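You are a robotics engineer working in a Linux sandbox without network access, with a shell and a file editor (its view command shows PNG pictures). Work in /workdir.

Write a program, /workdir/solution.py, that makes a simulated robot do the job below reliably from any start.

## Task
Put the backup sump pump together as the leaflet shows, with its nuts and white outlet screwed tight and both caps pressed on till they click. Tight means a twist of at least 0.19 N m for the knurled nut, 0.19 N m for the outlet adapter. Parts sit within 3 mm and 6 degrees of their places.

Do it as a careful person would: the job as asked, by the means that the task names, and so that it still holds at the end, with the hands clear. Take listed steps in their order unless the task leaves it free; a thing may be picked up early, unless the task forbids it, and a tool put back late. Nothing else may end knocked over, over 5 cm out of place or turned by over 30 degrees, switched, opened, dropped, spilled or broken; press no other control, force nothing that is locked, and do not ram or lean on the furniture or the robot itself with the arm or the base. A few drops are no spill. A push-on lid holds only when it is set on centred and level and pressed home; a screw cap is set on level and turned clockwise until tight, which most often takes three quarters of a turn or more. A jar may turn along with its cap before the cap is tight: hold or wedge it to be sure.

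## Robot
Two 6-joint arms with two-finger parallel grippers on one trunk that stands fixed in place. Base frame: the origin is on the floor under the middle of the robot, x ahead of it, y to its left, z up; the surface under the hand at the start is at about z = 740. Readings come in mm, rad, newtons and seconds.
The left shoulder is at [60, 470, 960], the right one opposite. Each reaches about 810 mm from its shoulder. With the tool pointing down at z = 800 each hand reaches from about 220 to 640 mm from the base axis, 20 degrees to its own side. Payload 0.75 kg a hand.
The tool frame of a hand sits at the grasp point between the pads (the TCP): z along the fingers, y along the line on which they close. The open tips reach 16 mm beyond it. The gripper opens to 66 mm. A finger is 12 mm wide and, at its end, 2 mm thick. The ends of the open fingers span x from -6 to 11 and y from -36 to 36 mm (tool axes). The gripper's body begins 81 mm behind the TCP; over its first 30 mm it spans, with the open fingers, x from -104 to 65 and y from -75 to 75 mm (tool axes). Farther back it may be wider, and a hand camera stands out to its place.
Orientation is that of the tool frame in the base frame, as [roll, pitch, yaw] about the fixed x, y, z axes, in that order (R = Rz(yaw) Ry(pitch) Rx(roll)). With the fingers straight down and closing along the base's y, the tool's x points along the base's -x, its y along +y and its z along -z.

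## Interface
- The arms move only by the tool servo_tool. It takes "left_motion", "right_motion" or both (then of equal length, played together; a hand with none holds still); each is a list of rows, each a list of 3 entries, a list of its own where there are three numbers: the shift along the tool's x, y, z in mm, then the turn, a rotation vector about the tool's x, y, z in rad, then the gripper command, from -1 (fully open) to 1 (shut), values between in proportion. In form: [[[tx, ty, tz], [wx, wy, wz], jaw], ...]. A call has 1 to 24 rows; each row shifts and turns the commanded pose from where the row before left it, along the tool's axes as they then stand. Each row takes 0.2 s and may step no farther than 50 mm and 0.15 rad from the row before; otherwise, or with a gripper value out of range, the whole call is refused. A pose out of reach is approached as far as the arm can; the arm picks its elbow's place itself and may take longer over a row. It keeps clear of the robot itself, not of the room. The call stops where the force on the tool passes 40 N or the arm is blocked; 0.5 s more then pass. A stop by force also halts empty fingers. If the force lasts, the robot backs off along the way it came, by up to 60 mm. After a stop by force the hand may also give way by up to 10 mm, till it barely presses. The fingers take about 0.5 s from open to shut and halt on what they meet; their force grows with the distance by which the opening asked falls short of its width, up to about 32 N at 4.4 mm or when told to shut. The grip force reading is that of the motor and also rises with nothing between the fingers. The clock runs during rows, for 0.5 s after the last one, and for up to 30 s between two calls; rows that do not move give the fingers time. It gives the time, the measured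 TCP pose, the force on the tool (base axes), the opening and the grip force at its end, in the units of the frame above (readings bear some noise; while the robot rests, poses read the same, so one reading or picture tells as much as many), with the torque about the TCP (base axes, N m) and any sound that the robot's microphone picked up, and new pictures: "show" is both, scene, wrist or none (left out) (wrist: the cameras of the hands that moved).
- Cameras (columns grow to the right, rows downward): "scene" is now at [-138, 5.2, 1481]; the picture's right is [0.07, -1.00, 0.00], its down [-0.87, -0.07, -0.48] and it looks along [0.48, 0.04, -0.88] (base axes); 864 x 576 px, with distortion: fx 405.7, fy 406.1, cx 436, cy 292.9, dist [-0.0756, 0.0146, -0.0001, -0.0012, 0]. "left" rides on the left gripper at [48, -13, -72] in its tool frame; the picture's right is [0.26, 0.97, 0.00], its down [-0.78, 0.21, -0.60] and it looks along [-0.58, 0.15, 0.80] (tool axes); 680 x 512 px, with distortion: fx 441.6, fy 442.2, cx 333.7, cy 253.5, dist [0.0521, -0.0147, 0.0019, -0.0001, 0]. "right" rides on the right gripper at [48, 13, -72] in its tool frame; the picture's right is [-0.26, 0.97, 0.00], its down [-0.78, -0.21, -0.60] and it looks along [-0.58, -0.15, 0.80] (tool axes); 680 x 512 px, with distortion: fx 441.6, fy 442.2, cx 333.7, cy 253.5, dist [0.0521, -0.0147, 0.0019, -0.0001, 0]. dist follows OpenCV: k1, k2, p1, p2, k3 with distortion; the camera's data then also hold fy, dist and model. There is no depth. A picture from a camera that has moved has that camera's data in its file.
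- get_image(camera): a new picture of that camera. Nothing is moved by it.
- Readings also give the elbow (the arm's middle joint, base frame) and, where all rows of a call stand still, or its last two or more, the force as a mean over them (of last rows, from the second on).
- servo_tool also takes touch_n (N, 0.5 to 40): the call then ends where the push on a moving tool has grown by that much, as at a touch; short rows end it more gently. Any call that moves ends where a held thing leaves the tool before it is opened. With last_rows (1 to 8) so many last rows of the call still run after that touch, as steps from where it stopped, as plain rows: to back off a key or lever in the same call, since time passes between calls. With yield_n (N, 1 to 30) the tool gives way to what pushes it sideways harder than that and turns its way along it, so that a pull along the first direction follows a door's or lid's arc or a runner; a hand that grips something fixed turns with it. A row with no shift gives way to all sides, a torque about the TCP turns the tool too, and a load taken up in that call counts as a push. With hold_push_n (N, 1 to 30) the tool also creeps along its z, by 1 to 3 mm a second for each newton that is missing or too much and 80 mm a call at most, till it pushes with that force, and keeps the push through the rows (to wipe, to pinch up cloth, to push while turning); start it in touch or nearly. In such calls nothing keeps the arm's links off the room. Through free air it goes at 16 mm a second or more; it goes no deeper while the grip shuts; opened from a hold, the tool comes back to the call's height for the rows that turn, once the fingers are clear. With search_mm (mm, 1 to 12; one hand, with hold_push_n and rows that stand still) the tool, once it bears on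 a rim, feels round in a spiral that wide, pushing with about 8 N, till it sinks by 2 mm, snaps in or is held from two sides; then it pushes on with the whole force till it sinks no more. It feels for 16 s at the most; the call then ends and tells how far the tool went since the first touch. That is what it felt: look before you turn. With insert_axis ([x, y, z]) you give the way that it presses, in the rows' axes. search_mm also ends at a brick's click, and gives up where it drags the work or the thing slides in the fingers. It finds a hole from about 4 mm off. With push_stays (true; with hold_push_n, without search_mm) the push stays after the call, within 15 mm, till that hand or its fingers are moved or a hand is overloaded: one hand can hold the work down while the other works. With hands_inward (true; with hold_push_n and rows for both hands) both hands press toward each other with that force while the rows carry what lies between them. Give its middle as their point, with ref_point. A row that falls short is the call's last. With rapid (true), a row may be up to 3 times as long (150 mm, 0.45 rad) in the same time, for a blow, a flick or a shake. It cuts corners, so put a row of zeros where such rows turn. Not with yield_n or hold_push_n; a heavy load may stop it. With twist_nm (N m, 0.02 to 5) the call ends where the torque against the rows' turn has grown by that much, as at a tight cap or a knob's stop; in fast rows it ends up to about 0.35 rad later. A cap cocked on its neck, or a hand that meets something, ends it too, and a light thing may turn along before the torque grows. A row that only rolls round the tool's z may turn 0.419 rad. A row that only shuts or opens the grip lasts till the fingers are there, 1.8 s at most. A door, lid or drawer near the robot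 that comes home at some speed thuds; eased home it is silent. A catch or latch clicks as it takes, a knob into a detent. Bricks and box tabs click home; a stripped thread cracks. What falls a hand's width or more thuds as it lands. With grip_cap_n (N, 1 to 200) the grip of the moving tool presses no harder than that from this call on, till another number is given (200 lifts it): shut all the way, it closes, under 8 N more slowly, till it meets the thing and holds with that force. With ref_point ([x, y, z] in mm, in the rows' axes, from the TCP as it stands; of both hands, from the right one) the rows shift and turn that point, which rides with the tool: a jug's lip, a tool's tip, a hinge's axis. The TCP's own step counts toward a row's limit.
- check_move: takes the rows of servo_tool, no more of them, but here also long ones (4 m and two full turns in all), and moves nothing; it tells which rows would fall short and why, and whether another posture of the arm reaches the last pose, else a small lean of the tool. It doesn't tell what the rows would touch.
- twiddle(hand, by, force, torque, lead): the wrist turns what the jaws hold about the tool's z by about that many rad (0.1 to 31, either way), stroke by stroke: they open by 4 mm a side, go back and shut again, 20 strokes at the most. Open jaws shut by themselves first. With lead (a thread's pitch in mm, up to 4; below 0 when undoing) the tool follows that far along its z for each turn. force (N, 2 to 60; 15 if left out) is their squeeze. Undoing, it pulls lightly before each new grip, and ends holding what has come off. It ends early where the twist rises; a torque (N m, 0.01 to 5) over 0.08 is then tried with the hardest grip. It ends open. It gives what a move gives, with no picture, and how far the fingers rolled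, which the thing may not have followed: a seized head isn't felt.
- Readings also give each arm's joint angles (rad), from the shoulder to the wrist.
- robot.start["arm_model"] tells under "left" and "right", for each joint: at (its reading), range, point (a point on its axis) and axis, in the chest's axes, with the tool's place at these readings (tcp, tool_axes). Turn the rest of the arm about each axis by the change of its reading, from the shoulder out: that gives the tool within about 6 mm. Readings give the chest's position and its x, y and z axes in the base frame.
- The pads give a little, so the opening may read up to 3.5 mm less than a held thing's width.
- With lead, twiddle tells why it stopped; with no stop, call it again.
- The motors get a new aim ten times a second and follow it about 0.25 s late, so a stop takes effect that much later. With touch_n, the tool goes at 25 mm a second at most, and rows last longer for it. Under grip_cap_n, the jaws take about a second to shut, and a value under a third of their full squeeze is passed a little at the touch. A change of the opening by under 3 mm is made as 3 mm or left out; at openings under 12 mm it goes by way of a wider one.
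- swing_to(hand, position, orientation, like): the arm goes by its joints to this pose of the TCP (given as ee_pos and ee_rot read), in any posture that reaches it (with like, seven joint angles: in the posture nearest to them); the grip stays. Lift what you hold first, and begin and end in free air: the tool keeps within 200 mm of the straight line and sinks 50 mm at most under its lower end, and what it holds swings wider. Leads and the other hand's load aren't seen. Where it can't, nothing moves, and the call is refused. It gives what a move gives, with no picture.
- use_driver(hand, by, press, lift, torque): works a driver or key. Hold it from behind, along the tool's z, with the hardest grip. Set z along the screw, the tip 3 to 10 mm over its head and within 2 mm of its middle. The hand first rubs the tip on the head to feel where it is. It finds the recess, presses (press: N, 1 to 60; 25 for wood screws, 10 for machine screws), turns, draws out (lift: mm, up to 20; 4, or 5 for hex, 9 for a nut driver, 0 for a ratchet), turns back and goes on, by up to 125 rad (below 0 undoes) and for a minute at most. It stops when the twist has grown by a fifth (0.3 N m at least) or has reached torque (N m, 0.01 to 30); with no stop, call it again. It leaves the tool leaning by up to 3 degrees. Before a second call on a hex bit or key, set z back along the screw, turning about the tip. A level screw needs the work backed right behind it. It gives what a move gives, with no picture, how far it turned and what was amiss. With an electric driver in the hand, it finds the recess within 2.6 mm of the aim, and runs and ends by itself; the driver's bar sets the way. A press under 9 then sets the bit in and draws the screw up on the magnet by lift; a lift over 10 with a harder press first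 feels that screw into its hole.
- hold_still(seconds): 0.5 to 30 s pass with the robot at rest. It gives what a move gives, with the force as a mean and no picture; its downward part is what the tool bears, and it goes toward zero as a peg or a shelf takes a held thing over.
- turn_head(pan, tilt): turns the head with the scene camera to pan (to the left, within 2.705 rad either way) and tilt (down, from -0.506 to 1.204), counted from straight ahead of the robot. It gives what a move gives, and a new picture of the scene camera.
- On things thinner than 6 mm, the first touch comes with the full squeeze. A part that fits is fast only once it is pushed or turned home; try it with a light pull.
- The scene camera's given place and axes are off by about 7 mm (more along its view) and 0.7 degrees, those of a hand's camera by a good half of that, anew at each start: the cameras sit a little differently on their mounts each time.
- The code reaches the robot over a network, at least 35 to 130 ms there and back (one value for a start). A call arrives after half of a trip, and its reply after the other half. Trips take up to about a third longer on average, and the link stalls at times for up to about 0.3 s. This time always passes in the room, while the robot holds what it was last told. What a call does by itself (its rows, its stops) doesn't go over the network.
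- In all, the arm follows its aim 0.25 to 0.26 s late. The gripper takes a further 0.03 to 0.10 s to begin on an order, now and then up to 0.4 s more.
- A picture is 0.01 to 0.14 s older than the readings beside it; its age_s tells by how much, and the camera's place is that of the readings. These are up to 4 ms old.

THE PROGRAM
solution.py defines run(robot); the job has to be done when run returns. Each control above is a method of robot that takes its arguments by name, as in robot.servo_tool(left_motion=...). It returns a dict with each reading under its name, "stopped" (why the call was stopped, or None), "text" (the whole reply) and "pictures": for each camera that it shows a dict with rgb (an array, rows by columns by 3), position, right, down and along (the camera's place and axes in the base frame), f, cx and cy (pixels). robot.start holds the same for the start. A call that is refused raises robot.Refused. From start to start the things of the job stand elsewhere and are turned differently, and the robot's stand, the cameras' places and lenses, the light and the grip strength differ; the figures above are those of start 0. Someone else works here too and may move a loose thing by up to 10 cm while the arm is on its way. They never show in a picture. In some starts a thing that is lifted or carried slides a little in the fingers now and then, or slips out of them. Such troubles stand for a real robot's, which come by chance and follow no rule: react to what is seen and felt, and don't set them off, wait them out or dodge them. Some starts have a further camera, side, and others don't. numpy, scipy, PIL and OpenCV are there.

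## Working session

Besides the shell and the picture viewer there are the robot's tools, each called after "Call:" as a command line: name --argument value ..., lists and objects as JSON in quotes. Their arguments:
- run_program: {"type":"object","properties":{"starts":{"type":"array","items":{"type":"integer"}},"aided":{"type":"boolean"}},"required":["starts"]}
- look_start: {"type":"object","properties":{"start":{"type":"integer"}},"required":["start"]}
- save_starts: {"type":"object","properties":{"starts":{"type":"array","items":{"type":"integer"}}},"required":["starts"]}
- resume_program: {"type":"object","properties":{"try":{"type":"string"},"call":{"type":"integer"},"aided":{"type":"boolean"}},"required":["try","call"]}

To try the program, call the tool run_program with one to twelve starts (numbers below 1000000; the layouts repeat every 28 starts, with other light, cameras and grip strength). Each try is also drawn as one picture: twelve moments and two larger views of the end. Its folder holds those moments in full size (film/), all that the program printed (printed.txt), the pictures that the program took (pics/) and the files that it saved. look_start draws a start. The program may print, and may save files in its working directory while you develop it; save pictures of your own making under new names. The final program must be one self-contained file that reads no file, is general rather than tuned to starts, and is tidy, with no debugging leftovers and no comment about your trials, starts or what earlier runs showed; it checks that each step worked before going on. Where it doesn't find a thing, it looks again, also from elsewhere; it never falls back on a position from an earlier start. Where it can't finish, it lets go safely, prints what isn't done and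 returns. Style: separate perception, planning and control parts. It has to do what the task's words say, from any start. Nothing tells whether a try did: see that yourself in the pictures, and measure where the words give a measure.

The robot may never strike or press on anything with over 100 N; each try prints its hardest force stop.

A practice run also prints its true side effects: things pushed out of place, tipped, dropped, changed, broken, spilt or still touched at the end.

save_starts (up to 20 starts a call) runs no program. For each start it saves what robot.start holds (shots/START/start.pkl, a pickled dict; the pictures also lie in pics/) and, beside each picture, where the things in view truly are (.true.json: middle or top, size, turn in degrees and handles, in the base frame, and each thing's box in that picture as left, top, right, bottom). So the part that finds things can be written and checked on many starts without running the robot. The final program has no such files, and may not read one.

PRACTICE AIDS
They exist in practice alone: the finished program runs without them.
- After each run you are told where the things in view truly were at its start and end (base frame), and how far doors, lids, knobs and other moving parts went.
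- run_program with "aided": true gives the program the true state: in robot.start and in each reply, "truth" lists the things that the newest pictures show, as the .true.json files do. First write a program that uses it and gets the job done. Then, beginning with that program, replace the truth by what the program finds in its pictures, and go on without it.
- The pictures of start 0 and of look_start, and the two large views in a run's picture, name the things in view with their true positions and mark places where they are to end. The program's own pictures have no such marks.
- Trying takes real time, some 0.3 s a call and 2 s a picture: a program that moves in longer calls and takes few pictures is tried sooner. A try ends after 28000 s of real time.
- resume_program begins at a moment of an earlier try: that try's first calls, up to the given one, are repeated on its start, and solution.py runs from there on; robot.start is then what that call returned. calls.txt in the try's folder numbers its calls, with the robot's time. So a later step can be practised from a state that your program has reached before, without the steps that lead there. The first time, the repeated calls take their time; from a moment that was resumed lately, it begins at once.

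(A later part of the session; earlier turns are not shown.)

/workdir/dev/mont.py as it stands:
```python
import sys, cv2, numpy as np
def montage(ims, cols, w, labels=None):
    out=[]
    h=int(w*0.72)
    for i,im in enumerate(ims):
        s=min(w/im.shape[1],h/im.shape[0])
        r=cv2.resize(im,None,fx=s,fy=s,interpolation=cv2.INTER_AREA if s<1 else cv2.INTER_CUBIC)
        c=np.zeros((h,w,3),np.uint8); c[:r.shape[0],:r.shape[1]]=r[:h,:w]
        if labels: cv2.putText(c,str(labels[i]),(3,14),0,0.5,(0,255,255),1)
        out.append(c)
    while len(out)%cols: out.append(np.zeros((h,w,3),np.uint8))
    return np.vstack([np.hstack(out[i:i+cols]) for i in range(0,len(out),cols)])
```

```bash
cd /workdir/dev; cat src/30_vision.py; cat devlib.py
```

```text
# ======================================================================================
# Perception: single pictures
# ======================================================================================

# Brightness, red over green and blue over green, as logarithms.
TONE_AXES = np.array([[1 / 3, 1 / 3, 1 / 3], [1, -1, 0], [0, -1, 1]], np.float32)
TONE_WEIGHTS = np.array([0.6, 1.3, 1.3])
# Each material's tone against that of the bench top, and its spread.
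TONES, TONE_SPREADS = np.array([
    [(-0.10, 0.00, 0.00), (0.22, 0.025, 0.03)],
    [(0.28, 0.00, 0.01), (0.12, 0.025, 0.03)],
    [(-0.30, 0.00, 0.02), (0.30, 0.04, 0.06)],
    [(-0.93, -0.08, 0.16), (0.38, 0.06, 0.08)],
    [(0.12, -0.10, 0.19), (0.36, 0.05, 0.07)],
    [(-0.50, 0.15, -0.50), (0.48, 0.10, 0.24)],
    [(0.05, -0.08, 0.15), (0.28, 0.035, 0.055)],
    [(-0.10, -0.09, 0.17), (0.24, 0.04, 0.06)],
    [(-0.58, -0.47, 0.13), (0.40, 0.14, 0.07)],
    [(-0.40, 0.24, -0.87), (0.36, 0.09, 0.34)],
    [(-0.52, 0.70, 0.00), (0.32, 0.18, 0.12)],
    [(-0.35, 0.50, -0.40), (0.30, 0.13, 0.18)],
    [(-0.48, -0.50, 0.66), (0.28, 0.14, 0.12)],
], np.float32).transpose(1, 0, 2)
YELLOW_IN_GLARE = np.array([(-0.03, 0.04, -0.3), (0.16, 0.045, 0.14)], np.float32)
SHINY = [MATERIALS.index(name) for name in ('mirror', 'steel', 'brass', 'grey')]
TONE_LOW, TONE_STEP, TONE_COUNT = np.float32([-2.0, -1.0, -1.8]), np.float32([0.1, 0.02, 0.025]), (32, 116, 120)


def likeness_tables():
    """For each material and each tone, how much that tone speaks for the material, from 0 to 1."""
    tones = TONE_LOW + TONE_STEP * np.indices(TONE_COUNT, np.float32).reshape(3, -1).T

    def density(tone, spread):
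        return (1 + (((tones - tone) / spread) ** 2).sum(1) / 8) ** -5.5 / spread.prod()

    densities = np.array(list(map(density, TONES, TONE_SPREADS)))
    densities[MIRROR] = 0
    densities[MATERIALS.index('yellow')] += 0.15 * density(*YELLOW_IN_GLARE)
    return densities / (0.9 * densities + 0.1 * densities.max(0) + 0.5 * densities[0] * (densities != densities[0]) + 4)


LIKENESS = likeness_tables()


class Picture:
    """One undistorted picture of a hand camera. Poses and points given to it are in the camera's frame."""

    def __init__(self, data):
        self.lens = np.array([[data['f'], 0, data['cx']], [0, data.get('fy', data['f']), data['cy']], [0, 0, 1.0]])
        distortion = np.array(data.get('dist', np.zeros(5)), float)
        self.rgb = cv2.undistort(np.ascontiguousarray(data['rgb']), self.lens, distortion)
        self.smooth = cv2.GaussianBlur(self.rgb.astype(np.float32), (0, 0), 0.7)
        self.tone = np.log(cv2.GaussianBlur(self.smooth, (0, 0), 0.8) + 12) @ TONE_AXES.T
        self.size = np.array(self.rgb.shape[1::-1])
        inside = cv2.undistort(np.full(self.rgb.shape[:2], 255, np.uint8), self.lens, distortion)
        self.free = cv2.erode(inside, np.ones((5, 5)), borderValue=0) > 250
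        self.bench = np.zeros(3, np.float32)
        self.maps = {}
        self.data = data  # dev

    def project(self, points):
        pixels = points @ self.lens.T
        return pixels[..., :2] / np.maximum(pixels[..., 2:], 1e-3)

    def rays(self, pixels):
        return unit(np.c_[pixels, np.ones(len(pixels))] @ np.linalg.inv(self.lens).T)

    def grid(self, step, low=(0, 0), high=None):
        high = self.size if high is None else high
        return np.stack(np.meshgrid(np.arange(low[0], high[0], step), np.arange(low[1], high[1], step)), -1)

    def at(self, layer, pixels):
        index = np.clip(np.rint(pixels), 0, self.size - 1).astype(int)
        return layer[index[..., 1], index[..., 0]]

    def mark(self, layer, points, margin):
        """Set a layer to 1 within the outline of the points and a margin round it."""
        if points[:, 2].mean() > 10:
            outline = cv2.convexHull(np.clip(self.project(points), -9000, 9000).astype(np.int32))
            cv2.fillConvexPoly(layer, outline, 1)
            cv2.polylines(layer, [outline], True, 1, 2 * margin)

    def hide_fingers(self, mount, width):
        hidden = np.zeros(self.free.shape, np.uint8)
        for side in (-1, 1):
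            finger = [finger_point(side, corner, length, width) for corner in range(4) for length in (0, 80)]
            root = [(x, side * (width / 2 + y), z) for y in (8, 34)
                    for x, z in ((15, -32), (26, -44), (30, -56), (30, -70), (-10, -70), (-10, -32))]
            for points in (finger, root):
                self.mark(hidden, carry(inverse(mount), np.array(points, float)), 4)
        self.free &= hidden == 0

    def hide_balls(self, centres, radii):
        hidden = np.zeros(self.free.shape, np.uint8)
        for centre, radius in zip(centres, radii):
            self.mark(hidden, centre + (radius + 2) * heading(np.arange(8) * np.pi / 4), 1)
        self.free &= hidden == 0

    def likeness(self, material):
        """Map from 0 to 1 of how much each pixel looks like the material."""
        if 'index' not in self.maps:
            index = np.rint((self.tone - self.bench - TONE_LOW) / TONE_STEP).astype(np.int32)
            self.maps['index'] = np.ravel_multi_index(np.moveaxis(index, -1, 0), TONE_COUNT, mode='clip')
        if material not in self.maps:
            self.maps[material] = LIKENESS[material][self.maps['index']]
        return self.maps[material]

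    def find_edges(self, pixels, normals, behind, ahead, reach):
        """Offset along each normal to the likeliest edge between two materials, and its strength (0 for none)."""
        line = pixels[:, None] + normals[:, None] * np.arange(-reach - 2, reach + 3)[:, None]
        along = normals[:, None, ::-1] * (1, -1)
        colour = sum(cv2.remap(self.smooth, (line + along * k).astype(np.float32), None, cv2.INTER_LINEAR,
                               borderMode=cv2.BORDER_REPLICATE) for k in (-1.5, 0, 1.5)) / 3
        step = colour[:, 2:] - colour[:, :-2]
        change = (step / ((colour[:, 2:] + colour[:, :-2]) / 2 + 12)) @ TONE_AXES.T * TONE_WEIGHTS
        expected = np.einsum('nsk,nk->ns', change, unit((TONES[ahead] - TONES[behind]) * TONE_WEIGHTS))
        shading, shiny = np.abs(change[..., 0]), np.isin(behind, SHINY) | np.isin(ahead, SHINY)
        expected = np.where(shiny[:, None], np.maximum(expected, 0.6 * shading), expected)
        contrast = np.where((behind == ahead)[:, None], shading, expected)[:, 1:-1].clip(0)
        size = norm(step)
        peak = (size[:, 1:-1] >= size[:, :-2]) & (size[:, 1:-1] > size[:, 2:]) & self.at(self.free, line[:, 2:-2])
        strength = peak * contrast / (contrast + 0.12)
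        offsets = np.arange(-reach, reach + 1)
        best, rows = (strength * np.exp(-(offsets / reach) ** 2)).argmax(1), np.arange(len(pixels))
        before, top, after = (size[rows, best + k] for k in range(3))
        fine = np.clip(0.5 * (before - after) / np.minimum(before - 2 * top + after, -1e-6), -0.5, 0.5)
        return offsets[best] + fine, strength[rows, best] * (strength[rows, best] > 0.13)


def nominal_mount(hand):
    axes = turn(Z, np.radians(-14.8) * SIDE[hand]) @ turn(Y, np.radians(-36.6)) @ turn(Z, np.pi / 2)
    return shift((48, -13 * SIDE[hand], -72)) @ axes


def fit_mount(hand, pictures):
    """The camera's true pose on the tool, from the edges of the open fingers: the best of the fits from several first guesses."""
    points, directions, insides = [], [], []
    for side in (-1, 1):
        for start, end, count in (((0, 0), (1, 0), 5), ((2, 0), (2, 45), 16), ((0, 0), (0, 45), 16)):
            a, b = finger_point(side, *start, OPEN), finger_point(side, *end, OPEN)
            points += list(a + np.outer((np.arange(count) + 0.7) / (count + 0.4), b - a))
            directions += [b - a] * count
            insides += [(0, side * (OPEN / 2 + 6), -12)] * count
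    points, directions, insides = np.array(points), np.array(directions), np.array(insides)
    dark, table = np.full(len(points), MATERIALS.index('dark')), np.zeros(len(points), int)
    spreads = np.array([4, 3, 5, 0.006, 0.006, 0.006])

    def mount(error):
        return shift(error[:3]) @ nominal_mount(hand) @ from_twist(np.r_[0, 0, 0, error[3:]])

    def seen(error, what):
        return pictures[0].project(carry(inverse(mount(error)), what))

    def edges(error, reach):
        pixels = seen(error, points)
        normals = unit(seen(error, points + 0.01 * directions) - pixels)[:, ::-1] * (-1, 1)
        normals *= np.sign(((pixels - seen(error, insides)) * normals).sum(1))[:, None]
        offsets, strengths = np.array([p.find_edges(pixels, normals, dark, table, reach) for p in pictures]).swapaxes(0, 1)
        return pixels, normals, offsets, strengths * (strengths > 0.55) * pictures[0].at(pictures[0].free, pixels)

    def refine(error, reach):
        pixels, normals, offsets, strengths = edges(error, reach)

        def misfit(trial):
            moved = ((seen(trial, points) - pixels) * normals).sum(1)
            return np.r_[((moved - offsets) * strengths).ravel() / max(0.5, reach / 8), trial / spreads]
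        return least_squares(misfit, error, loss='soft_l1', x_scale='jac').x

    def support(error):
        _, _, offsets, strengths = edges(error, 4)
        return (strengths * np.exp(-(offsets / 1.5) ** 2)).sum() - ((error / spreads) ** 2).sum()

    guesses = [np.r_[nominal_mount(hand)[:3, :3] @ offset, 0, 0, 0] for offset in itertools.product((-3, 3), (-3, 3), (-9, 0, 9))]
    return mount(max((reduce(refine, (30, 20, 12, 8, 5, 4), guess) for guess in guesses), key=support))


def cast_scene(scene, rays):
    """Depth, index in the scene (-1 for none), face and material that each ray meets first."""
    depth = np.full(len(rays), np.inf)
    owner, face, material = np.full(len(rays), -1), np.zeros(len(rays), int), np.zeros(len(rays), int)
    for index, (shape, pose) in enumerate(scene):
        middle = spot(pose, (0, 0, shape.height / 2))
        near = np.flatnonzero(middle @ middle - (rays @ middle) ** 2 < shape.radius ** 2 + shape.height ** 2 / 4 + 4)
        if len(near):
            distance, hit = shape.cast(inverse(pose)[:3, 3], rays[near] @ pose[:3, :3])
            first = distance < depth[near]
            near, hit = near[first], hit[first]
            depth[near], owner[near], face[near], material[near] = distance[first], index, hit, shape.materials[hit]
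    return depth, owner, face, material


def visible_edges(picture, shape, pose, others):
    """Edge points of a shape that the picture should show: points, pixels, normals and the materials on both sides."""
    eye = inverse(pose)[:3, 3]
    scene = [(shape, pose)] + others
    points, tangents, outward = shape.outline(eye, 5 * norm(eye - (0, 0, shape.height / 2)) / picture.lens[0, 0])
    placed = carry(pose, points + 0.08 * outward)
    shown = np.flatnonzero((placed[:, 2] > 20) & picture.at(picture.free, picture.project(placed)))
    shown = shown[cast_scene(scene, unit(placed[shown]))[0] > norm(placed[shown])]
    points, pixels = points[shown], picture.project(carry(pose, points[shown]))
    normals = unit(picture.project(carry(pose, points + 0.1 * tangents[shown])) - pixels)[:, ::-1] * (-1, 1)
    beside = np.vstack([pixels + normals * offset for offset in (-0.6, 0.6, -2.2, 2.2)])
    _, owner, face, material = (layer.reshape(4, -1) for layer in cast_scene(scene, picture.rays(beside)))
    face = face + 1000 * owner
    clean = (face[0] != face[1]) & (material[:2] == material[2:]).all(0)
    clean &= (material[0] != material[1]) | (face[:2] == face[2:]).all(0)
    return points[clean], pixels[clean], normals[clean], material[0, clean], material[1, clean]


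def pixel_motion(picture, pose, points, directions):
    """How far each point's pixel moves along a direction for each component of a twist in the shape's frame."""
    placed = carry(pose, points)
    gradient = directions * np.diag(picture.lens)[:2] / placed[:, 2:]
    gradient = np.c_[gradient, -(gradient * placed[:, :2]).sum(1) / placed[:, 2]] @ pose[:3, :3]
    return np.c_[gradient, np.cross(points, gradient)]


@dataclass
class Cover:
    """How well colours agree with a shape's silhouette."""
    score: float = 0.0
    offset: np.ndarray = None
    area: float = 0.0
    share: float = 0.0
    on_bench: float = 0.0


def match_colours(picture, shape, pose, others, reach=0.0):
    """Slide a shape's silhouette by up to reach pixels to where its colours are inside it and not round it."""
    hull = carry(pose, shape.hull)
    if hull[:, 2].max() < 20:
        return Cover()
    corners = picture.project(hull[hull[:, 2] > 10])
    pad = 4 + 0.08 * min(np.ptp(corners, axis=0).max(), 400)
    low, high = np.maximum(corners.min(0) - pad, -reach - 30), np.minimum(corners.max(0) + pad, picture.size + reach + 30)
    if (high - low < 4).any():
        return Cover()
    step = max(1.2, np.sqrt((high - low).prod() / 2500))
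    grid = picture.grid(step, low, high)
    pixels = grid.reshape(-1, 2)
    _, owner, _, material = cast_scene([(shape, pose)] + others, picture.rays(pixels))
    own = owner == 0
    spread = [ndimage.binary_dilation(own.reshape(grid.shape[:2]), iterations=k).ravel() for k in (1, 2 + int(3 / step))]
    band = spread[1] & ~spread[0] & (owner < 0)
    own &= material != MIRROR
    if own.sum() < 8:
        return Cover()
    inside, outside = (np.flatnonzero(mask)[::1 + mask.sum() // 300] for mask in (own, band))
    stride = max(1.0, reach / 10)
    offsets = picture.grid(stride, (-reach, -reach), (reach + 0.5, reach + 0.5)).reshape(-1, 2)

    def mean_likeness(points, materials):
        moved = pixels[points] + offsets[:, None]
        free, value = picture.at(picture.free, moved), np.zeros(moved.shape[:2])
        for kind in np.unique(materials):
            value[:, materials == kind] = picture.at(picture.likeness(kind), moved[:, materials == kind])
        return (value * free).sum(1) / (free.sum(1) + 1e-6), free.sum(1) / max(len(points), 1)

    filled, share = mean_likeness(inside, material[inside])
    spilt, _ = mean_likeness(outside, np.full(len(outside), np.bincount(material[own]).argmax()))
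    score = filled * (1 - 0.8 * spilt)
    best = (score * np.minimum(1, share / max(0.5 * share.max(), 1e-6)) - 0.05 * norm(offsets) / (reach + 1)).argmax()
    on_bench = mean_likeness(outside, np.zeros(len(outside), int))[0][best]
    return Cover(score[best], offsets[best], share[best] * own.sum() * step ** 2, share[best], on_bench)


def match_edges(picture, shape, pose, others, reach=0.0):
    """Slide a shape's edges by up to reach pixels to where the brightness changes most across them."""
    points, pixels, normals, _, _ = visible_edges(picture, shape, pose, others)
    if len(points) < 8:
        return Cover()
    offsets = picture.grid(1.5, (-reach, -reach), (reach + 0.5, reach + 0.5)).reshape(-1, 2)
    moved = pixels + offsets[:, None]
    change = np.abs(picture.at(picture.tone[..., 0], moved + 1.5 * normals) - picture.at(picture.tone[..., 0], moved - 1.5 * normals))
    score = (picture.at(picture.free, moved) * change / (change + 0.06)).mean(1)
    best = (score - 0.1 * (norm(offsets) / (reach + 1)) ** 2).argmax()
    share = picture.at(picture.free, picture.project(carry(pose, shape.hull)) + offsets[best]).mean()
    return Cover(score[best], offsets[best], 20.0 * len(points), share, 1.0)


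@dataclass
class Fit:
    """A shape's pose fitted to edges. The information and the pull are the edges' own, without the prior."""
    pose: np.ndarray
    information: np.ndarray
    pull: np.ndarray
    quality: float
    count: int
    surprise: float


def fit_edges(picture, shape, pose, prior, others, start=np.zeros(6), reach=6):
    """Fit a shape to a picture's edges, given the covariance of its pose; None if too little of it shows."""
    twist, stiffness = start.copy(), np.linalg.inv(prior)
    for reach in [r for r in (20, 13, 8, 5) if r <= reach] + [4, 3, 2]:
        fitted = pose @ from_twist(twist)
        points, pixels, normals, behind, ahead = visible_edges(picture, shape, fitted, others)
        if len(points) < 8:
            return None
        offsets, strengths = picture.find_edges(pixels, normals, behind, ahead, reach)
        motion = pixel_motion(picture, fitted, points, normals)
        blur = np.hypot(0.35, 0.2 * picture.lens[0, 0] / carry(fitted, points)[:, 2])
        faint = np.isin(behind, (0, MIRROR)) & np.isin(ahead, (0, MIRROR))
        step = np.zeros(6)
        for width in (reach, reach / 2, reach / 3, reach / 4):
            misfit = offsets - motion @ step
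            weights = np.where(faint, 0.4, 1) * strengths / (1 + (misfit / np.maximum(width, 1.5 * blur)) ** 2) ** 2
            weights = weights / blur ** 2 / max(1.0, weights.sum() / 14)
            information = motion.T @ (motion * weights[:, None])
            step = np.linalg.solve(information + stiffness, motion.T @ (weights * offsets) - stiffness @ twist)
        twist = twist + step
    misfit = offsets - motion @ step
    importance = np.where(faint | (behind == ahead), 0.3, 1.0)
    quality = importance @ ((strengths > 0) & (np.abs(misfit) < 0.6 + 1.5 * blur)) / importance.sum()
    return Fit(pose @ from_twist(twist), information, motion.T @ (weights * misfit), quality, len(points),
               twist @ stiffness @ twist)


def twist_for_offset(picture, shape, pose, prior, offset):
    """The likeliest twist that moves a shape's middle by an offset in pixels, and that middle's uncertainty."""
    hull = carry(pose, shape.hull)
    shown = (hull[:, 2] > 20) & picture.at(picture.free, picture.project(hull))
    middle = np.tile((shape.hull[shown] if shown.any() else shape.hull).mean(0), (2, 1))
    motion = pixel_motion(picture, pose, middle, np.eye(2))
    spread = motion @ prior @ motion.T
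    return prior @ motion.T @ np.linalg.solve(spread + np.eye(2), offset), np.sqrt(np.linalg.eigvalsh(spread)[-1])
"""Development helpers, put in front of a dev script."""
import sys,pickle,time,os,json,re; sys.path.insert(0,'/workdir/dev')
from dog import guard
from lay import things as true_things
np.set_printoptions(precision=1,suppress=True,linewidth=200,legacy='1.25')
SHORT={'pump housing':'housing','impeller shaft':'shaft','impeller':'impeller','seal ring':'ring','pump motor':'motor','check poppet':'poppet','riser pipe':'riser','float rod':'rod','float bumper':'bumper','float':'float','knurled nut':'nut','terminal cap':'cap','outlet adapter':'adapter','float stop':'stop'}
DEV={'n':0,'log':None,'w':None,'t0':time.time()}
def wrap(a): return (a+np.pi)%(2*np.pi)-np.pi
def note(*a):
    if DEV['log'] is None: DEV['log']=open('log.txt','w')
    w=DEV['w'];c=w.rig.reply.get('clock',0) if w else 0
    print('%6.1f'%c,*(['[real %d]'%(time.time()-DEV['t0'])] if str(a[0]).startswith(('==','CHECK')) else []),*[round(x,2) if isinstance(x,float) else x for x in a],file=DEV['log'],flush=True)
def true_pose(t):
    n=SHORT[t['name']];off={'housing':(6,0),'motor':(0,10.2)}.get(n,(0,0));M=shift(t['centre'])@turn(Z,np.radians(t['yaw']))@shift((-off[0],-off[1],-SHAPES[n].height/2))
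    if t['tilt']==0: M[2,3]=t['foot_top_z'][0]
    return M
def hear(r):
    for l in r['text'].split('\n'):
        if re.search('sound|click|thud|crack|heard',l): note('  HEARD',l[:150])
def snap(w,hand,pic,seen,regained=()):
    DEV['n']+=1;os.makedirs('ov',exist_ok=True)
    im=np.ascontiguousarray((255*(pic.rgb[...,::-1]/255.)**.75).astype(np.uint8));sc=w.world.scene(hand);kn=w.world.known()
    for k,(sh,M) in enumerate(sc):
        if M[2,3]<-50: continue
        try: uv=visible_edges(pic,sh,M,[])[1]
        except Exception: continue
        for p in uv[::2]: cv2.circle(im,tuple(np.rint(p*4).astype(int)),3,(0,255,0) if kn[k] in seen else (255,255,0) if kn[k] in regained else (0,0,255),-1,cv2.LINE_AA,2)
    cv2.putText(im,'%d %s %.0f'%(DEV['n'],hand,w.rig.reply['clock']),(5,22),0,.7,(0,255,255),2)
    cv2.imwrite('ov/%03d.jpg'%DEV['n'],im)
    if regained: note('  REGAINED',*[t.name for t in regained])
    note('    pic',DEV['n'],hand,'seen',*[t.name for t in seen],'| miss',*[f'{t.name}{t.misses}' for t in kn if t.misses])
def tell(w,*names):
    T=w.rig.reply.get('truth') or []
    H=[t for t in T if t['name']=='pump housing'];B=inverse(true_pose(H[0])) if H else np.eye(4)
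    for t in T:
        if SHORT.get(t['name']) in names and (not H or norm((B@true_pose(t))[:2,3])<140): note('   TRUE',t['name'],'in housing' if H else 'base',(B@true_pose(t))[:3,3],'foot',t['foot_top_z'],'tilt',t['tilt'],'yaw',t['yaw'])
def layout_of(robot):
    c=[t['centre'] for t in robot.start['truth']]
    return max(range(28),key=lambda s:sum(t['centre'] in c for t in true_things(s)))
def dump_world(W):
    idx=lambda c: None if c is None else c.hand if isinstance(c,ArmModel) else W.things.index(c)
    return dict(cov=W.covariance.copy(),arms={h:{k:v for k,v in a.__dict__.items() if k!='window'} for h,a in W.arms.items()},
                things=[dict({k:v for k,v in t.__dict__.items() if k not in('shape','carrier')},carrier=idx(t.carrier),haunt=t.haunt and (idx(t.haunt[0]),t.haunt[1])) for t in W.things])
def load_world(W,d):
    W.covariance=d['cov'].copy()
    for h,a in W.arms.items(): a.__dict__.update(d['arms'][h]);a.errors=a.errors.copy()
    for t,e in zip(W.things,d['things']):
        t.__dict__.update(e);c=e['carrier'];t.carrier=None if c is None else W.arms[c] if isinstance(c,str) else W.things[c];t.haunt=t.haunt and (W.things[t.haunt[0]],t.haunt[1])
def mark(w,hand,pic):
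    os.makedirs('ov',exist_ok=True)
    pickle.dump((hand,dict(pic.data,rgb=cv2.imencode('.png',np.ascontiguousarray(pic.data['rgb']))[1]),dump_world(w.world),w.rig.reply.get('truth')),open('ov/%03d.pkl'%(DEV['n']+1),'wb'))
def key_of(r): return '%.1f_%.0f_%.0f'%(r['clock'],r['left_ee_pos'][1]*10,r['right_ee_pos'][1]*10)
def checkpoint(w,label,**extra):
    """Takes a hold_still call as a point to resume from."""
    w.rig.read(w.rig.robot.hold_still(seconds=0.5));os.makedirs('/workdir/dev/ck',exist_ok=True)
    plain={k:v for k,v in w.__dict__.items() if isinstance(v,(int,float,str,np.ndarray,tuple,set))}
    pickle.dump(dict(world=dump_world(w.world),bench=w.bench.__dict__,drives={h:d.__dict__ for h,d in w.rig.drives.items()},plain=plain,extra=extra,parts={k:w.world.things.index(t) for k,t in w.parts.items()},
                     windows={h:dict(a.window.data) for h,a in w.arms.items()},calls=w.rig.robot.count()+DEV.get('calls',0)),open('/workdir/dev/ck/%s.pkl'%key_of(w.rig.reply),'wb'))
    note('CHECKPOINT',label,'call',w.rig.robot.count()+DEV.get('calls',0),key_of(w.rig.reply))
def restore(w,key):
    key=min((f[:-4] for f in os.listdir('/workdir/dev/ck')),key=lambda k:norm((np.array(k.split('_'),float)-np.array(key.split('_'),float))*(100,1,1)))
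    d=pickle.load(open('/workdir/dev/ck/%s.pkl'%key,'rb'));load_world(w.world,d['world']);w.bench.__dict__.update(d['bench']);w.__dict__.update(d['plain']);DEV['calls']=d['calls']
    w.parts={k:w.world.things[i] for k,i in d['parts'].items()}
    for h in SIDE:
        w.rig.drives[h].__dict__.update(d['drives'][h]);a=w.arms[h];a.window=Picture(d['windows'][h]);a.window.hide_fingers(a.mount,OPEN)
    return d['extra']
def begin(robot,cls=None):
    w=DEV['w']=(cls or Job)(robot)
    if robot.start['clock']>0: return w,restore(w,key_of(robot.start))
    w.persist(w.survey);checkpoint(w,'survey');return w,{}
def compare(w,s):
    T=[t for t in true_things(s) if t['name'] in SHORT]
    for th in w.world.known():
        if th.name!='rack': M=min((true_pose(t) for t in T if SHORT[t['name']]==th.name),key=lambda M:norm(M[:3,3]-th.place));note('  est-true',th.name,th.place-M[:3,3],'' if th.shape.round else np.degrees(wrap(bearing(th.pose[:3,0])-bearing(M[:3,0]))))

def say(w,r,hand):
    note('  reply',r['stopped'],'|',' / '.join(l for l in r['text'].split('\n') if not l.startswith(('left_','right_','chest','clock','head'))),'F',r[hand+'_ft_force'],'M',r[hand+'_moment'],'w',r[hand+'_gripper_width'],'q',np.degrees(w.arms[hand].joints))
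def drive_log(r):
    with open('drive.pkl','ab') as f: pickle.dump(r,f)
```

```bash
cd /workdir/dev; cat t18.py; cat t16.py; cat pv.py; cat /workdir/runs/050_start1007/printed.txt; ls /workdir/runs/050_start1007; ls /workdir/runs/050_start1007/pics | wc -l
```

```text
"""Offline walk through the plans of all layouts."""
from vis import *
import core,maps
def world_of(s):
    w=World(['housing','rack']+[t.name for t in SEATS]);T=[t for t in true_things(s) if t['name'] in SHORT];used=set()
    for t in T:
        th=next(x for x in w.things if x.name==SHORT[t['name']] and not x.known);w.put(th,true_pose(t),np.eye(6))
    sh=w['shaft'].place;w.put(w['rack'],shift((sh[0],sh[1]-60,740))@turn(Z,np.pi/2),np.eye(6))
    for k,th in enumerate(w.things):
        if not th.known: w.put(th,shift((sh[0]+60,330+40*(k%3),740)),np.eye(6));print('   (made up',th.name,')')
    for h,a in w.arms.items(): a.joints=a.readings_for(shift((250,370*SIDE[h],1040))@pointing(-.5*SIDE[h],0))[0]
    b=Bench();x,y=b.points[...,0],b.points[...,1];b.views+=1;b.votes+=(x>sh[0]-340)&(x<sh[0]+195)&(y>-520)&(y<680);b.update(w)
    return w,b
if __name__=='__main__':
  ims=[]
  for s in [int(a) for a in sys.argv[2:]] or range(28):
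    w,b=world_of(s);H=w['housing'];t0=time.time();log='';P0=H.place.copy();moved=[]
    for k in range(20):
        tugs,blockers=plan_drag(w,b)
        if not tugs: break
        if blockers:
            leg=plan_clearing(w,b,blockers[0],tugs);log+=' [%s %s %.1f]'%(blockers[0].name,leg.hand,leg.cost)
            if np.isinf(leg.cost): break
            moved.append((blockers[0].place.copy(),leg.site[:3,3]));w.put(blockers[0],leg.site,np.eye(6));continue
        hand,u,pose=tugs[0];hold=plan_tug(Space(w,b),hand,u);log+=' '+hand[0]+('%d'%np.degrees(bearing(u))) +('!' if hold is None else '')
        w.put(H,pose,np.eye(6))
    print(s,P0[:2].round(),'->',H.place[:2].round(),log,'%.1fs'%(time.time()-t0))
    def ex(im):
        for x,y,i,o,lo,hi in H.shape.solids: cv2.circle(im,maps.px(spot(H.pose,(x,y,0))),max(2,int(o*maps.S)),(200,0,200),1,cv2.LINE_AA)
        for a,c in moved: cv2.arrowedLine(im,maps.px(a),maps.px(c),(200,0,200),1,cv2.LINE_AA)
    ims.append(maps.draw(s,ex))
    if sys.argv[1]=='all':
        out='    ';t0=time.time()
        for seat,th in zip(SEATS,w.things[2:]):
            site=w[seat.base].pose@shift(seat.place);out+=' '+seat.name[:3]+':'
            for k in range(4):
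                leg=plan_route(Space(w,b),th,site@lift(seat.release),seat.entry+25-seat.release)
                hi=leg.cost>21 and find_hindrance(w,b,th,site@lift(seat.release),seat.entry+25-seat.release,leg.cost)
                if hi:
                    out+="{%s %.0f}"%(hi.name,leg.cost)
                    res=[(SHAPES['motor'],shift((*th.middle[:2],TABLE)))]
                    if hi.name=="rod": l=plan_righting(Space(w,b,extra=res),hi,delivery_costs(Space(w,b),hi,H.pose@shift((*SOCKET,8)),47),lay=True)
                    else: l=plan_removal(w,b,hi,res,np.argmin(reach_to(hi.place)))
                    out+="{%s %s %.0f}"%(l.hand,l.to,l.cost)
                    if np.isfinite(l.cost): out+='{lean%.0f q%s at %s}'%(np.degrees(np.pi-tilt_of(l.hold)),w.arms[l.hand].readings_for(hi.pose@l.hold)[0],l.site[:2,3].round());w.put(hi,l.site,np.eye(6));continue
                if np.isinf(leg.cost): out+='INF!!';break
                out+='%s%d%s'%(leg.hand[0],np.degrees(np.pi-tilt_of(leg.hold)),{'goal':'=','bench':'>','hand':'H'}[leg.to])
                if leg.to!='bench': out+='%.0f'%leg.cost;break
                w.put(th,leg.site,np.eye(6))
            w.put(th,site,np.eye(6),w[seat.base])
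            if seat.pitch:
                c,h,holds=plan_stroke(Space(w,b,[th]),th.name,site@lift(2));out+='(%s)'%('NONE!!' if h is None else '%s%d/%d'%(h[0],5*len(holds)-5,np.degrees(np.pi-tilt_of(holds[0]))))
        print(out,'%.0fs'%(time.time()-t0))
  while len(ims)%3: ims.append(ims[0]*0)
  cv2.imwrite('/workdir/view/a.png',np.vstack([np.hstack(ims[i:i+3]) for i in range(0,len(ims),3)]))
# calibrate a part's model: free fit (no height prior) against the housing in the saved pictures
from vis import *
import core,glob
exec(open('devlib.py').read().split('def dump_world')[1].split('def mark')[0].join(['def dump_world','']))
def load(run,n):
    d=sorted(glob.glob(f'/workdir/runs/{run}*'))[-1];hand,data,st,truth=pickle.load(open(f'{d}/ov/{n:03d}.pkl','rb'))
    if data['rgb'].ndim<3: data['rgb']=cv2.imdecode(data['rgb'],1)
    W=World(['housing','rack']+[x.name for x in SEATS]);load_world(W,st);return W,hand,W.develop(hand,Picture(data)),truth
if __name__=='__main__':
  for r,h in ((12.3,17),(12.0,17),(11.8,17),(12.0,16.5)):
    SHAPES['nut']=lathe('mirror', (3, 0), (8, 0), (8, 3.9), (r, 3.9), (r, h), 'steel', (3, h), 'dark', (3, 0));o=[]
    for n in (1,4,8,12,16):
        W,hand,pic,T=load('022',n);nut=W.things[6];z=77.7-(n-1)*0.3
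        W.put(nut,W['housing'].pose@shift((0,64,z)),spread_of(.3,4,.003,.01),W['housing']);W.observe(hand,pic);o.append(nut.local[:3,3]-(0,64,z))
    print(r,h,*o)
"""python pv.py run a b : montage of the program's pictures numbered a..b"""
import sys,glob,cv2,os
from mont import montage
d=sorted(glob.glob(f'/workdir/runs/{sys.argv[1]}*'))[-1];a,b=map(int,sys.argv[2:4]);ims=[]
for f in sorted(glob.glob(d+'/pics/*.png'),key=lambda f:int(os.path.basename(f).split('_')[0])):
    if a<=int(os.path.basename(f).split('_')[0])<=b:
        im=(255*(cv2.imread(f)/255.)**.75).astype('uint8');cv2.putText(im,os.path.basename(f)[:-4],(5,28),0,1,(0,255,255),2);ims.append(im)
cols=2 if len(ims)<=4 else 3 if len(ims)<=9 else 4
cv2.imwrite('/workdir/view/a.png',montage(ims,cols,680 if cols<3 else 520 if cols==3 else 400))
Setback: the fingers lost the nut while turning it.
Setback: the fingers lost the nut while turning it.
Setback: the nut is not in the hand.
Setback: the nut does not go in.
Setback: the nut does not go in.
Setback: the nut does not go in.
Setback: the nut does not go in.
Setback: the nut is not on its seat.
Setback: the nut does not screw down.
Setback: the nut does not screw down.
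Stopped: the nut does not screw down. Not done: fit the nut, fasten the nut, fit the poppet, fit the adapter, fasten the adapter, fit the riser, fit the rod, fit the bumper, fit the float, fit the cap, fit the stop.
calls.txt
film
film.png
pics
printed.txt
solution.py
534
```

```bash
cd /workdir/dev; ls /workdir/runs/050_start1007/pics/*.png | xargs -n1 basename | sed -n 1,90p | tr '\n' ' '; python pv.py 050_start1007 116 137
```

```text
000_left.png 000_right.png 000_scene.png 000_side.png 010_left.png 011_left.png 013_left.png 015_left.png 019_left.png 025_right.png 026_right.png 028_right.png 030_right.png 034_right.png 040_left.png 044_left.png 047_left.png 050_left.png 052_left.png 053_left.png 058_left.png 062_left.png 064_left.png 065_left.png 068_left.png 071_left.png 073_left.png 074_left.png 075_left.png 076_left.png 079_left.png 082_left.png 083_left.png 084_left.png 086_left.png 089_left.png 090_left.png 092_left.png 093_left.png 094_left.png 099_left.png 101_left.png 104_left.png 105_left.png 106_left.png 108_left.png 111_left.png 112_left.png 113_left.png 116_left.png 118_left.png 121_left.png 122_left.png 123_left.png 126_left.png 131_left.png 132_left.png 133_left.png 135_left.png 136_left.png 138_left.png 139_left.png 140_left.png 141_left.png 142_left.png 144_left.png 145_left.png 146_left.png 148_left.png 149_left.png 151_left.png 152_left.png 153_left.png 156_left.png 157_left.png 161_left.png 163_left.png 166_left.png 167_left.png 168_left.png 170_left.png 172_left.png 173_left.png 174_left.png 177_left.png 179_left.png 181_left.png 182_left.png 191_left.png 200_left.png 
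```

View /workdir/view/a.png

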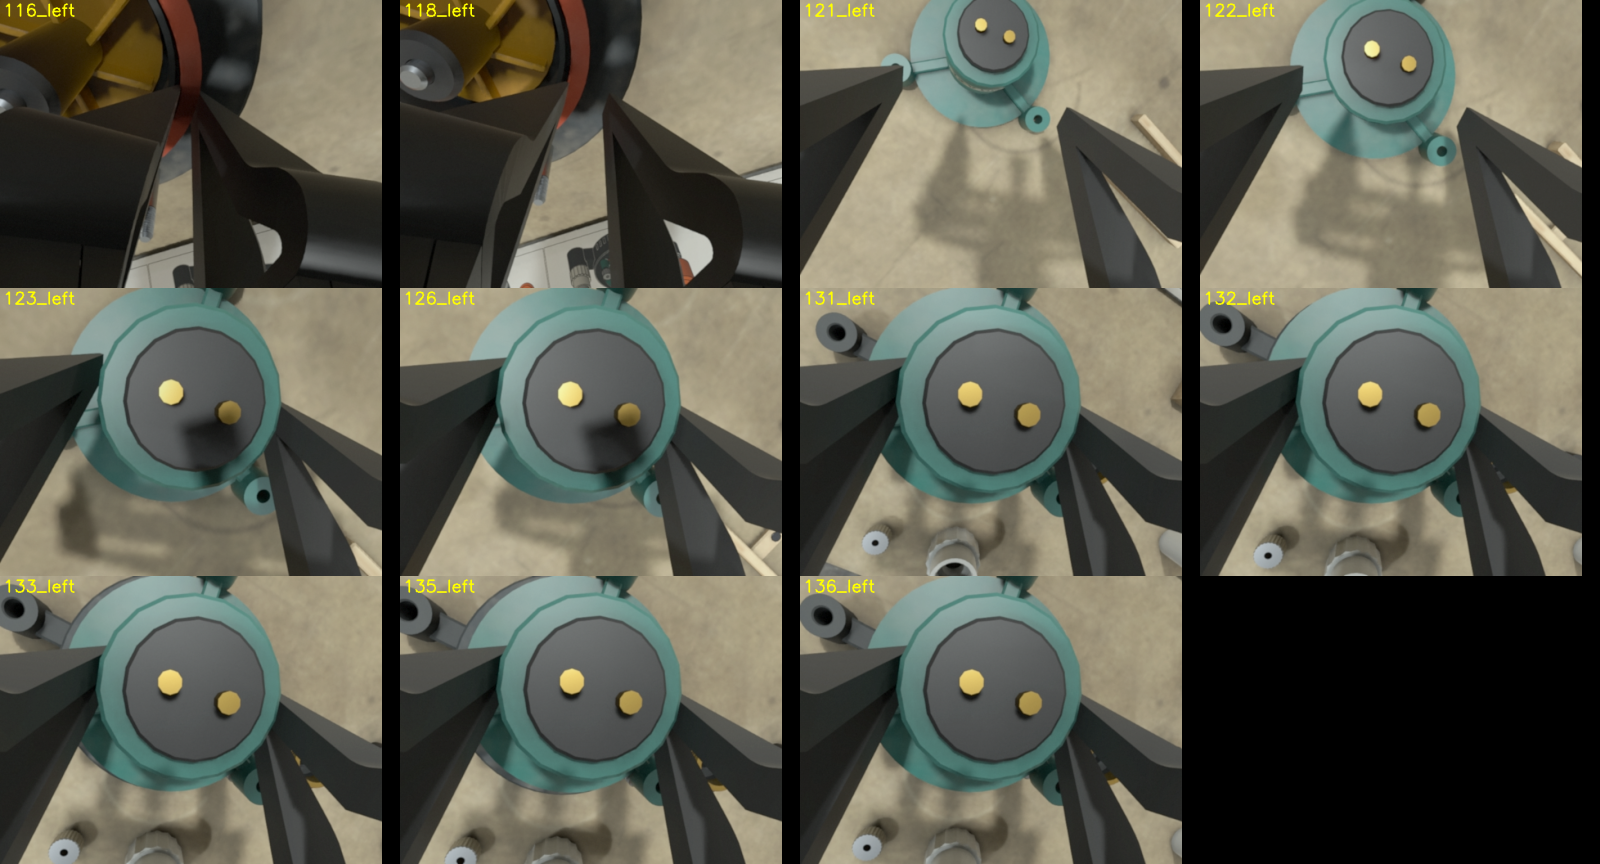

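```bash
cd /workdir/dev; python pv.py 050_start1007 104 118; ls /workdir/runs/050_start1007/film; sed -n 108,160p /workdir/runs/050_start1007/calls.txt | tr '\n' ';'
```

```text
00_0s.png
01_49s.png
02_114s.png
03_168s.png
04_265s.png
05_432s.png
06_670s.png
07_871s.png
08_1081s.png
09_1266s.png
10_1560s.png
11_1858s.png
108 390.6 s servo_tool;109 400.6 s servo_tool;110 408.6 s servo_tool;111 416.6 s servo_tool;112 419.2 s servo_tool;113 423.2 s servo_tool;114 425.5 s servo_tool;115 428.5 s servo_tool;116 431.5 s servo_tool;117 433.2 s servo_tool;118 435.1 s servo_tool;119 437.8 s servo_tool;120 440.0 s servo_tool;121 441.4 s servo_tool;122 442.9 s servo_tool;123 445.0 s servo_tool;124 448.0 s servo_tool;125 450.1 s servo_tool;126 457.3 s servo_tool;127 460.1 s servo_tool;128 462.4 s servo_tool;129 464.6 s servo_tool;130 466.2 s servo_tool;131 468.3 s servo_tool;132 475.5 s servo_tool;133 478.4 s servo_tool;134 480.6 s servo_tool;135 482.6 s servo_tool;136 484.5 s servo_tool;137 486.2 s servo_tool;138 487.9 s servo_tool;139 489.8 s servo_tool;140 496.9 s servo_tool;141 499.5 s servo_tool;142 502.4 s servo_tool;143 505.5 s servo_tool;144 508.2 s servo_tool;145 510.8 s servo_tool;146 513.5 s servo_tool;147 516.1 s servo_tool;148 518.7 s servo_tool;149 521.4 s servo_tool;150 524.0 s servo_tool;151 527.2 s servo_tool;152 530.0 s servo_tool;153 532.6 s servo_tool;154 535.3 s servo_tool;155 538.1 s servo_tool;156 540.8 s servo_tool;157 543.4 s servo_tool;158 546.1 s servo_tool;159 549.4 s servo_tool;160 552.1 s servo_tool;
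```

View /workdir/view/a.png

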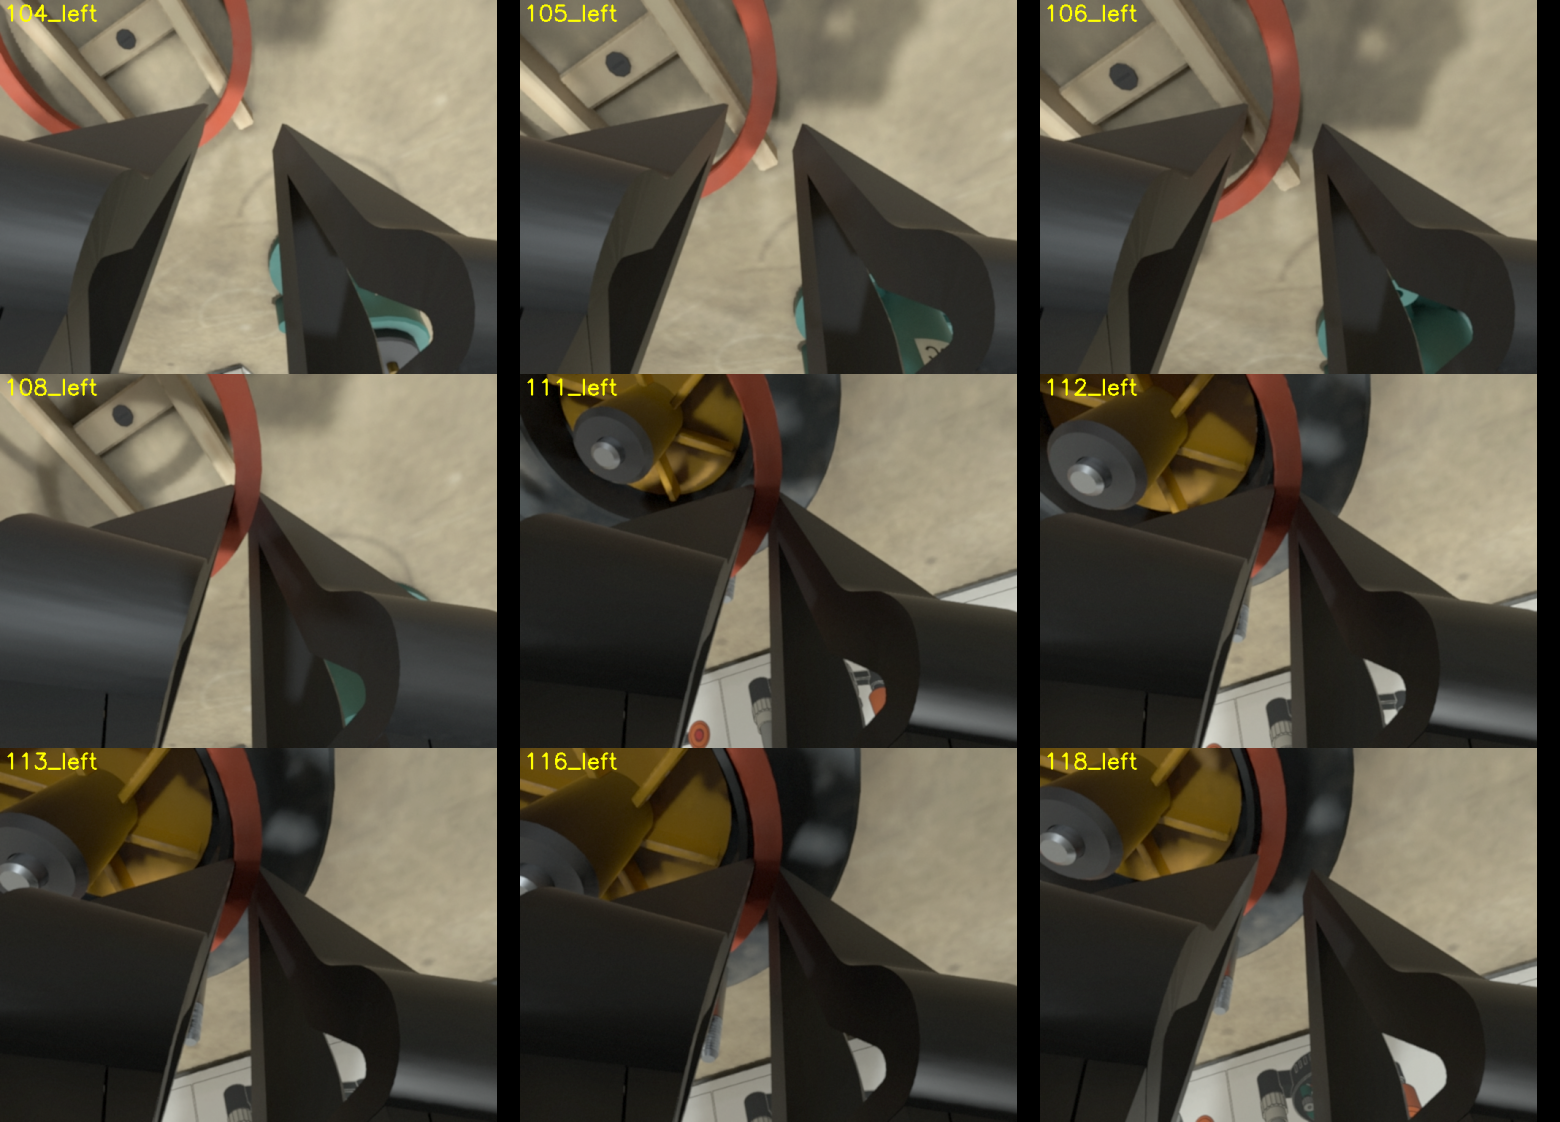

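```bash
cd /workdir; cat > solution.py <<'EOF'
def run(robot):
    for camera in ('scene', 'side', 'left'):
        r = robot.get_image(camera=camera)
        for t in r.get('truth') or []:
            if t['name'] in ('seal ring', 'pump housing'):
                print(camera, {k: t[k] for k in ('name', 'centre', 'tilt', 'foot_top_z')})
    r = robot.servo_tool(left_motion=[[[0, 0, -15], [0, 0, 0], 0.2]] * 6, show='wrist')
    for t in r.get('truth') or []:
        if t['name'] in ('seal ring', 'pump housing'):
            print({k: t[k] for k in ('name', 'centre', 'tilt', 'foot_top_z')})
EOF
```

```text
(no output)
```

Call:
resume_program --try "050_start1007" --call 118 --aided true

```text
start 1007: the program ran to its end; ended at 437 s after 4 calls; force stops 1, the hardest at 40 N; side effects: standby motor is still touched; picture: runs/051_start1007/film.png
truly, at the start (base frame, mm): pump housing middle [485.0, 153.0, 782.0], turned -91.0 degrees; impeller shaft middle [590.0, -45.0, 782.0], turned -90.0 degrees; impeller middle [452.0, 618.0, 766.0], turned 74.0 degrees; seal ring middle [375.0, 435.0, 755.0], turned -90.0 degrees; pump motor middle [567.0, 460.0, 776.0], turned -155.0 degrees; check poppet middle [297.0, -12.0, 759.0], turned 78.0 degrees; riser pipe middle [433.0, -118.0, 780.0], turned -180.0 degrees; float rod middle [590.0, -165.0, 811.0], turned -90.0 degrees; float bumper middle [503.0, -39.0, 747.0], turned 45.0 degrees; float middle [409.0, -224.0, 765.0], turned -168.0 degrees; knurled nut middle [620.0, 214.0, 748.0], turned 157.0 degrees; knurled nut middle [298.0, 185.0, 748.0], turned -49.0 degrees; knurled nut middle [304.0, -96.0, 748.0], turned -34.0 degrees; terminal cap middle [683.0, 599.0, 750.0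], turned -143.0 degrees; outlet adapter middle [314.0, 109.0, 763.0], turned -68.0 degrees; float stop middle [343.0, -188.0, 749.0], turned 166.0 degrees
truly, at the end (base frame, mm): pump housing middle [453.0, 173.0, 782.0], turned -87.0 degrees; impeller middle [453.0, 179.0, 790.0], turned 76.0 degrees; seal ring middle [451.0, 175.0, 791.0], turned -75.0 degrees; pump motor middle [454.0, 178.0, 860.0], turned -87.0 degrees; check poppet middle [297.0, -12.0, 759.0], turned 78.0 degrees; riser pipe middle [433.0, -118.0, 780.0], turned -180.0 degrees; float rod middle [590.0, -165.0, 811.0], turned -90.0 degrees; float bumper middle [503.0, -39.0, 747.0], turned 45.0 degrees; float middle [409.0, -224.0, 765.0], turned -168.0 degrees; knurled nut middle [620.0, 214.0, 748.0], turned 157.0 degrees; knurled nut middle [298.0, 185.0, 748.0], turned -49.0 degrees; knurled nut middle [304.0, -96.0, 748.0], turned -34.0 degrees; terminal cap middle [683.0, 599.0, 750.0], turned -143.0 degrees; outlet adapter middle [314.0, 109.0, 763.0], turned -68.0 degrees; float stop middle [343.0, -188.0, 749.0], turned 166.0 degrees; leaflet middle [751.0, 120.0, 873.0], turned -90.0 degrees
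scene {'name': 'pump housing', 'centre': [460.0, 169.0, 782.0], 'tilt': 0, 'foot_top_z': [740.0, 824.0]}
scene {'name': 'seal ring', 'centre': [458.0, 171.0, 791.0], 'tilt': 2, 'foot_top_z': [785.0, 797.0]}
side {'name': 'pump housing', 'centre': [460.0, 169.0, 782.0], 'tilt': 0, 'foot_top_z': [740.0, 824.0]}
side {'name': 'seal ring', 'centre': [458.0, 171.0, 791.0], 'tilt': 2, 'foot_top_z': [785.0, 797.0]}
left {'name': 'pump housing', 'centre': [460.0, 169.0, 782.0], 'tilt': 0, 'foot_top_z': [740.0, 824.0]}
left {'name': 'seal ring', 'centre': [458.0, 171.0, 791.0], 'tilt': 2, 'foot_top_z': [785.0, 797.0]}
{'name': 'pump housing', 'centre': [453.0, 173.0, 782.0], 'tilt': 0, 'foot_top_z': [740.0, 824.0]}
{'name': 'seal ring', 'centre': [451.0, 175.0, 791.0], 'tilt': 2, 'foot_top_z': [785.0, 797.0]}
```

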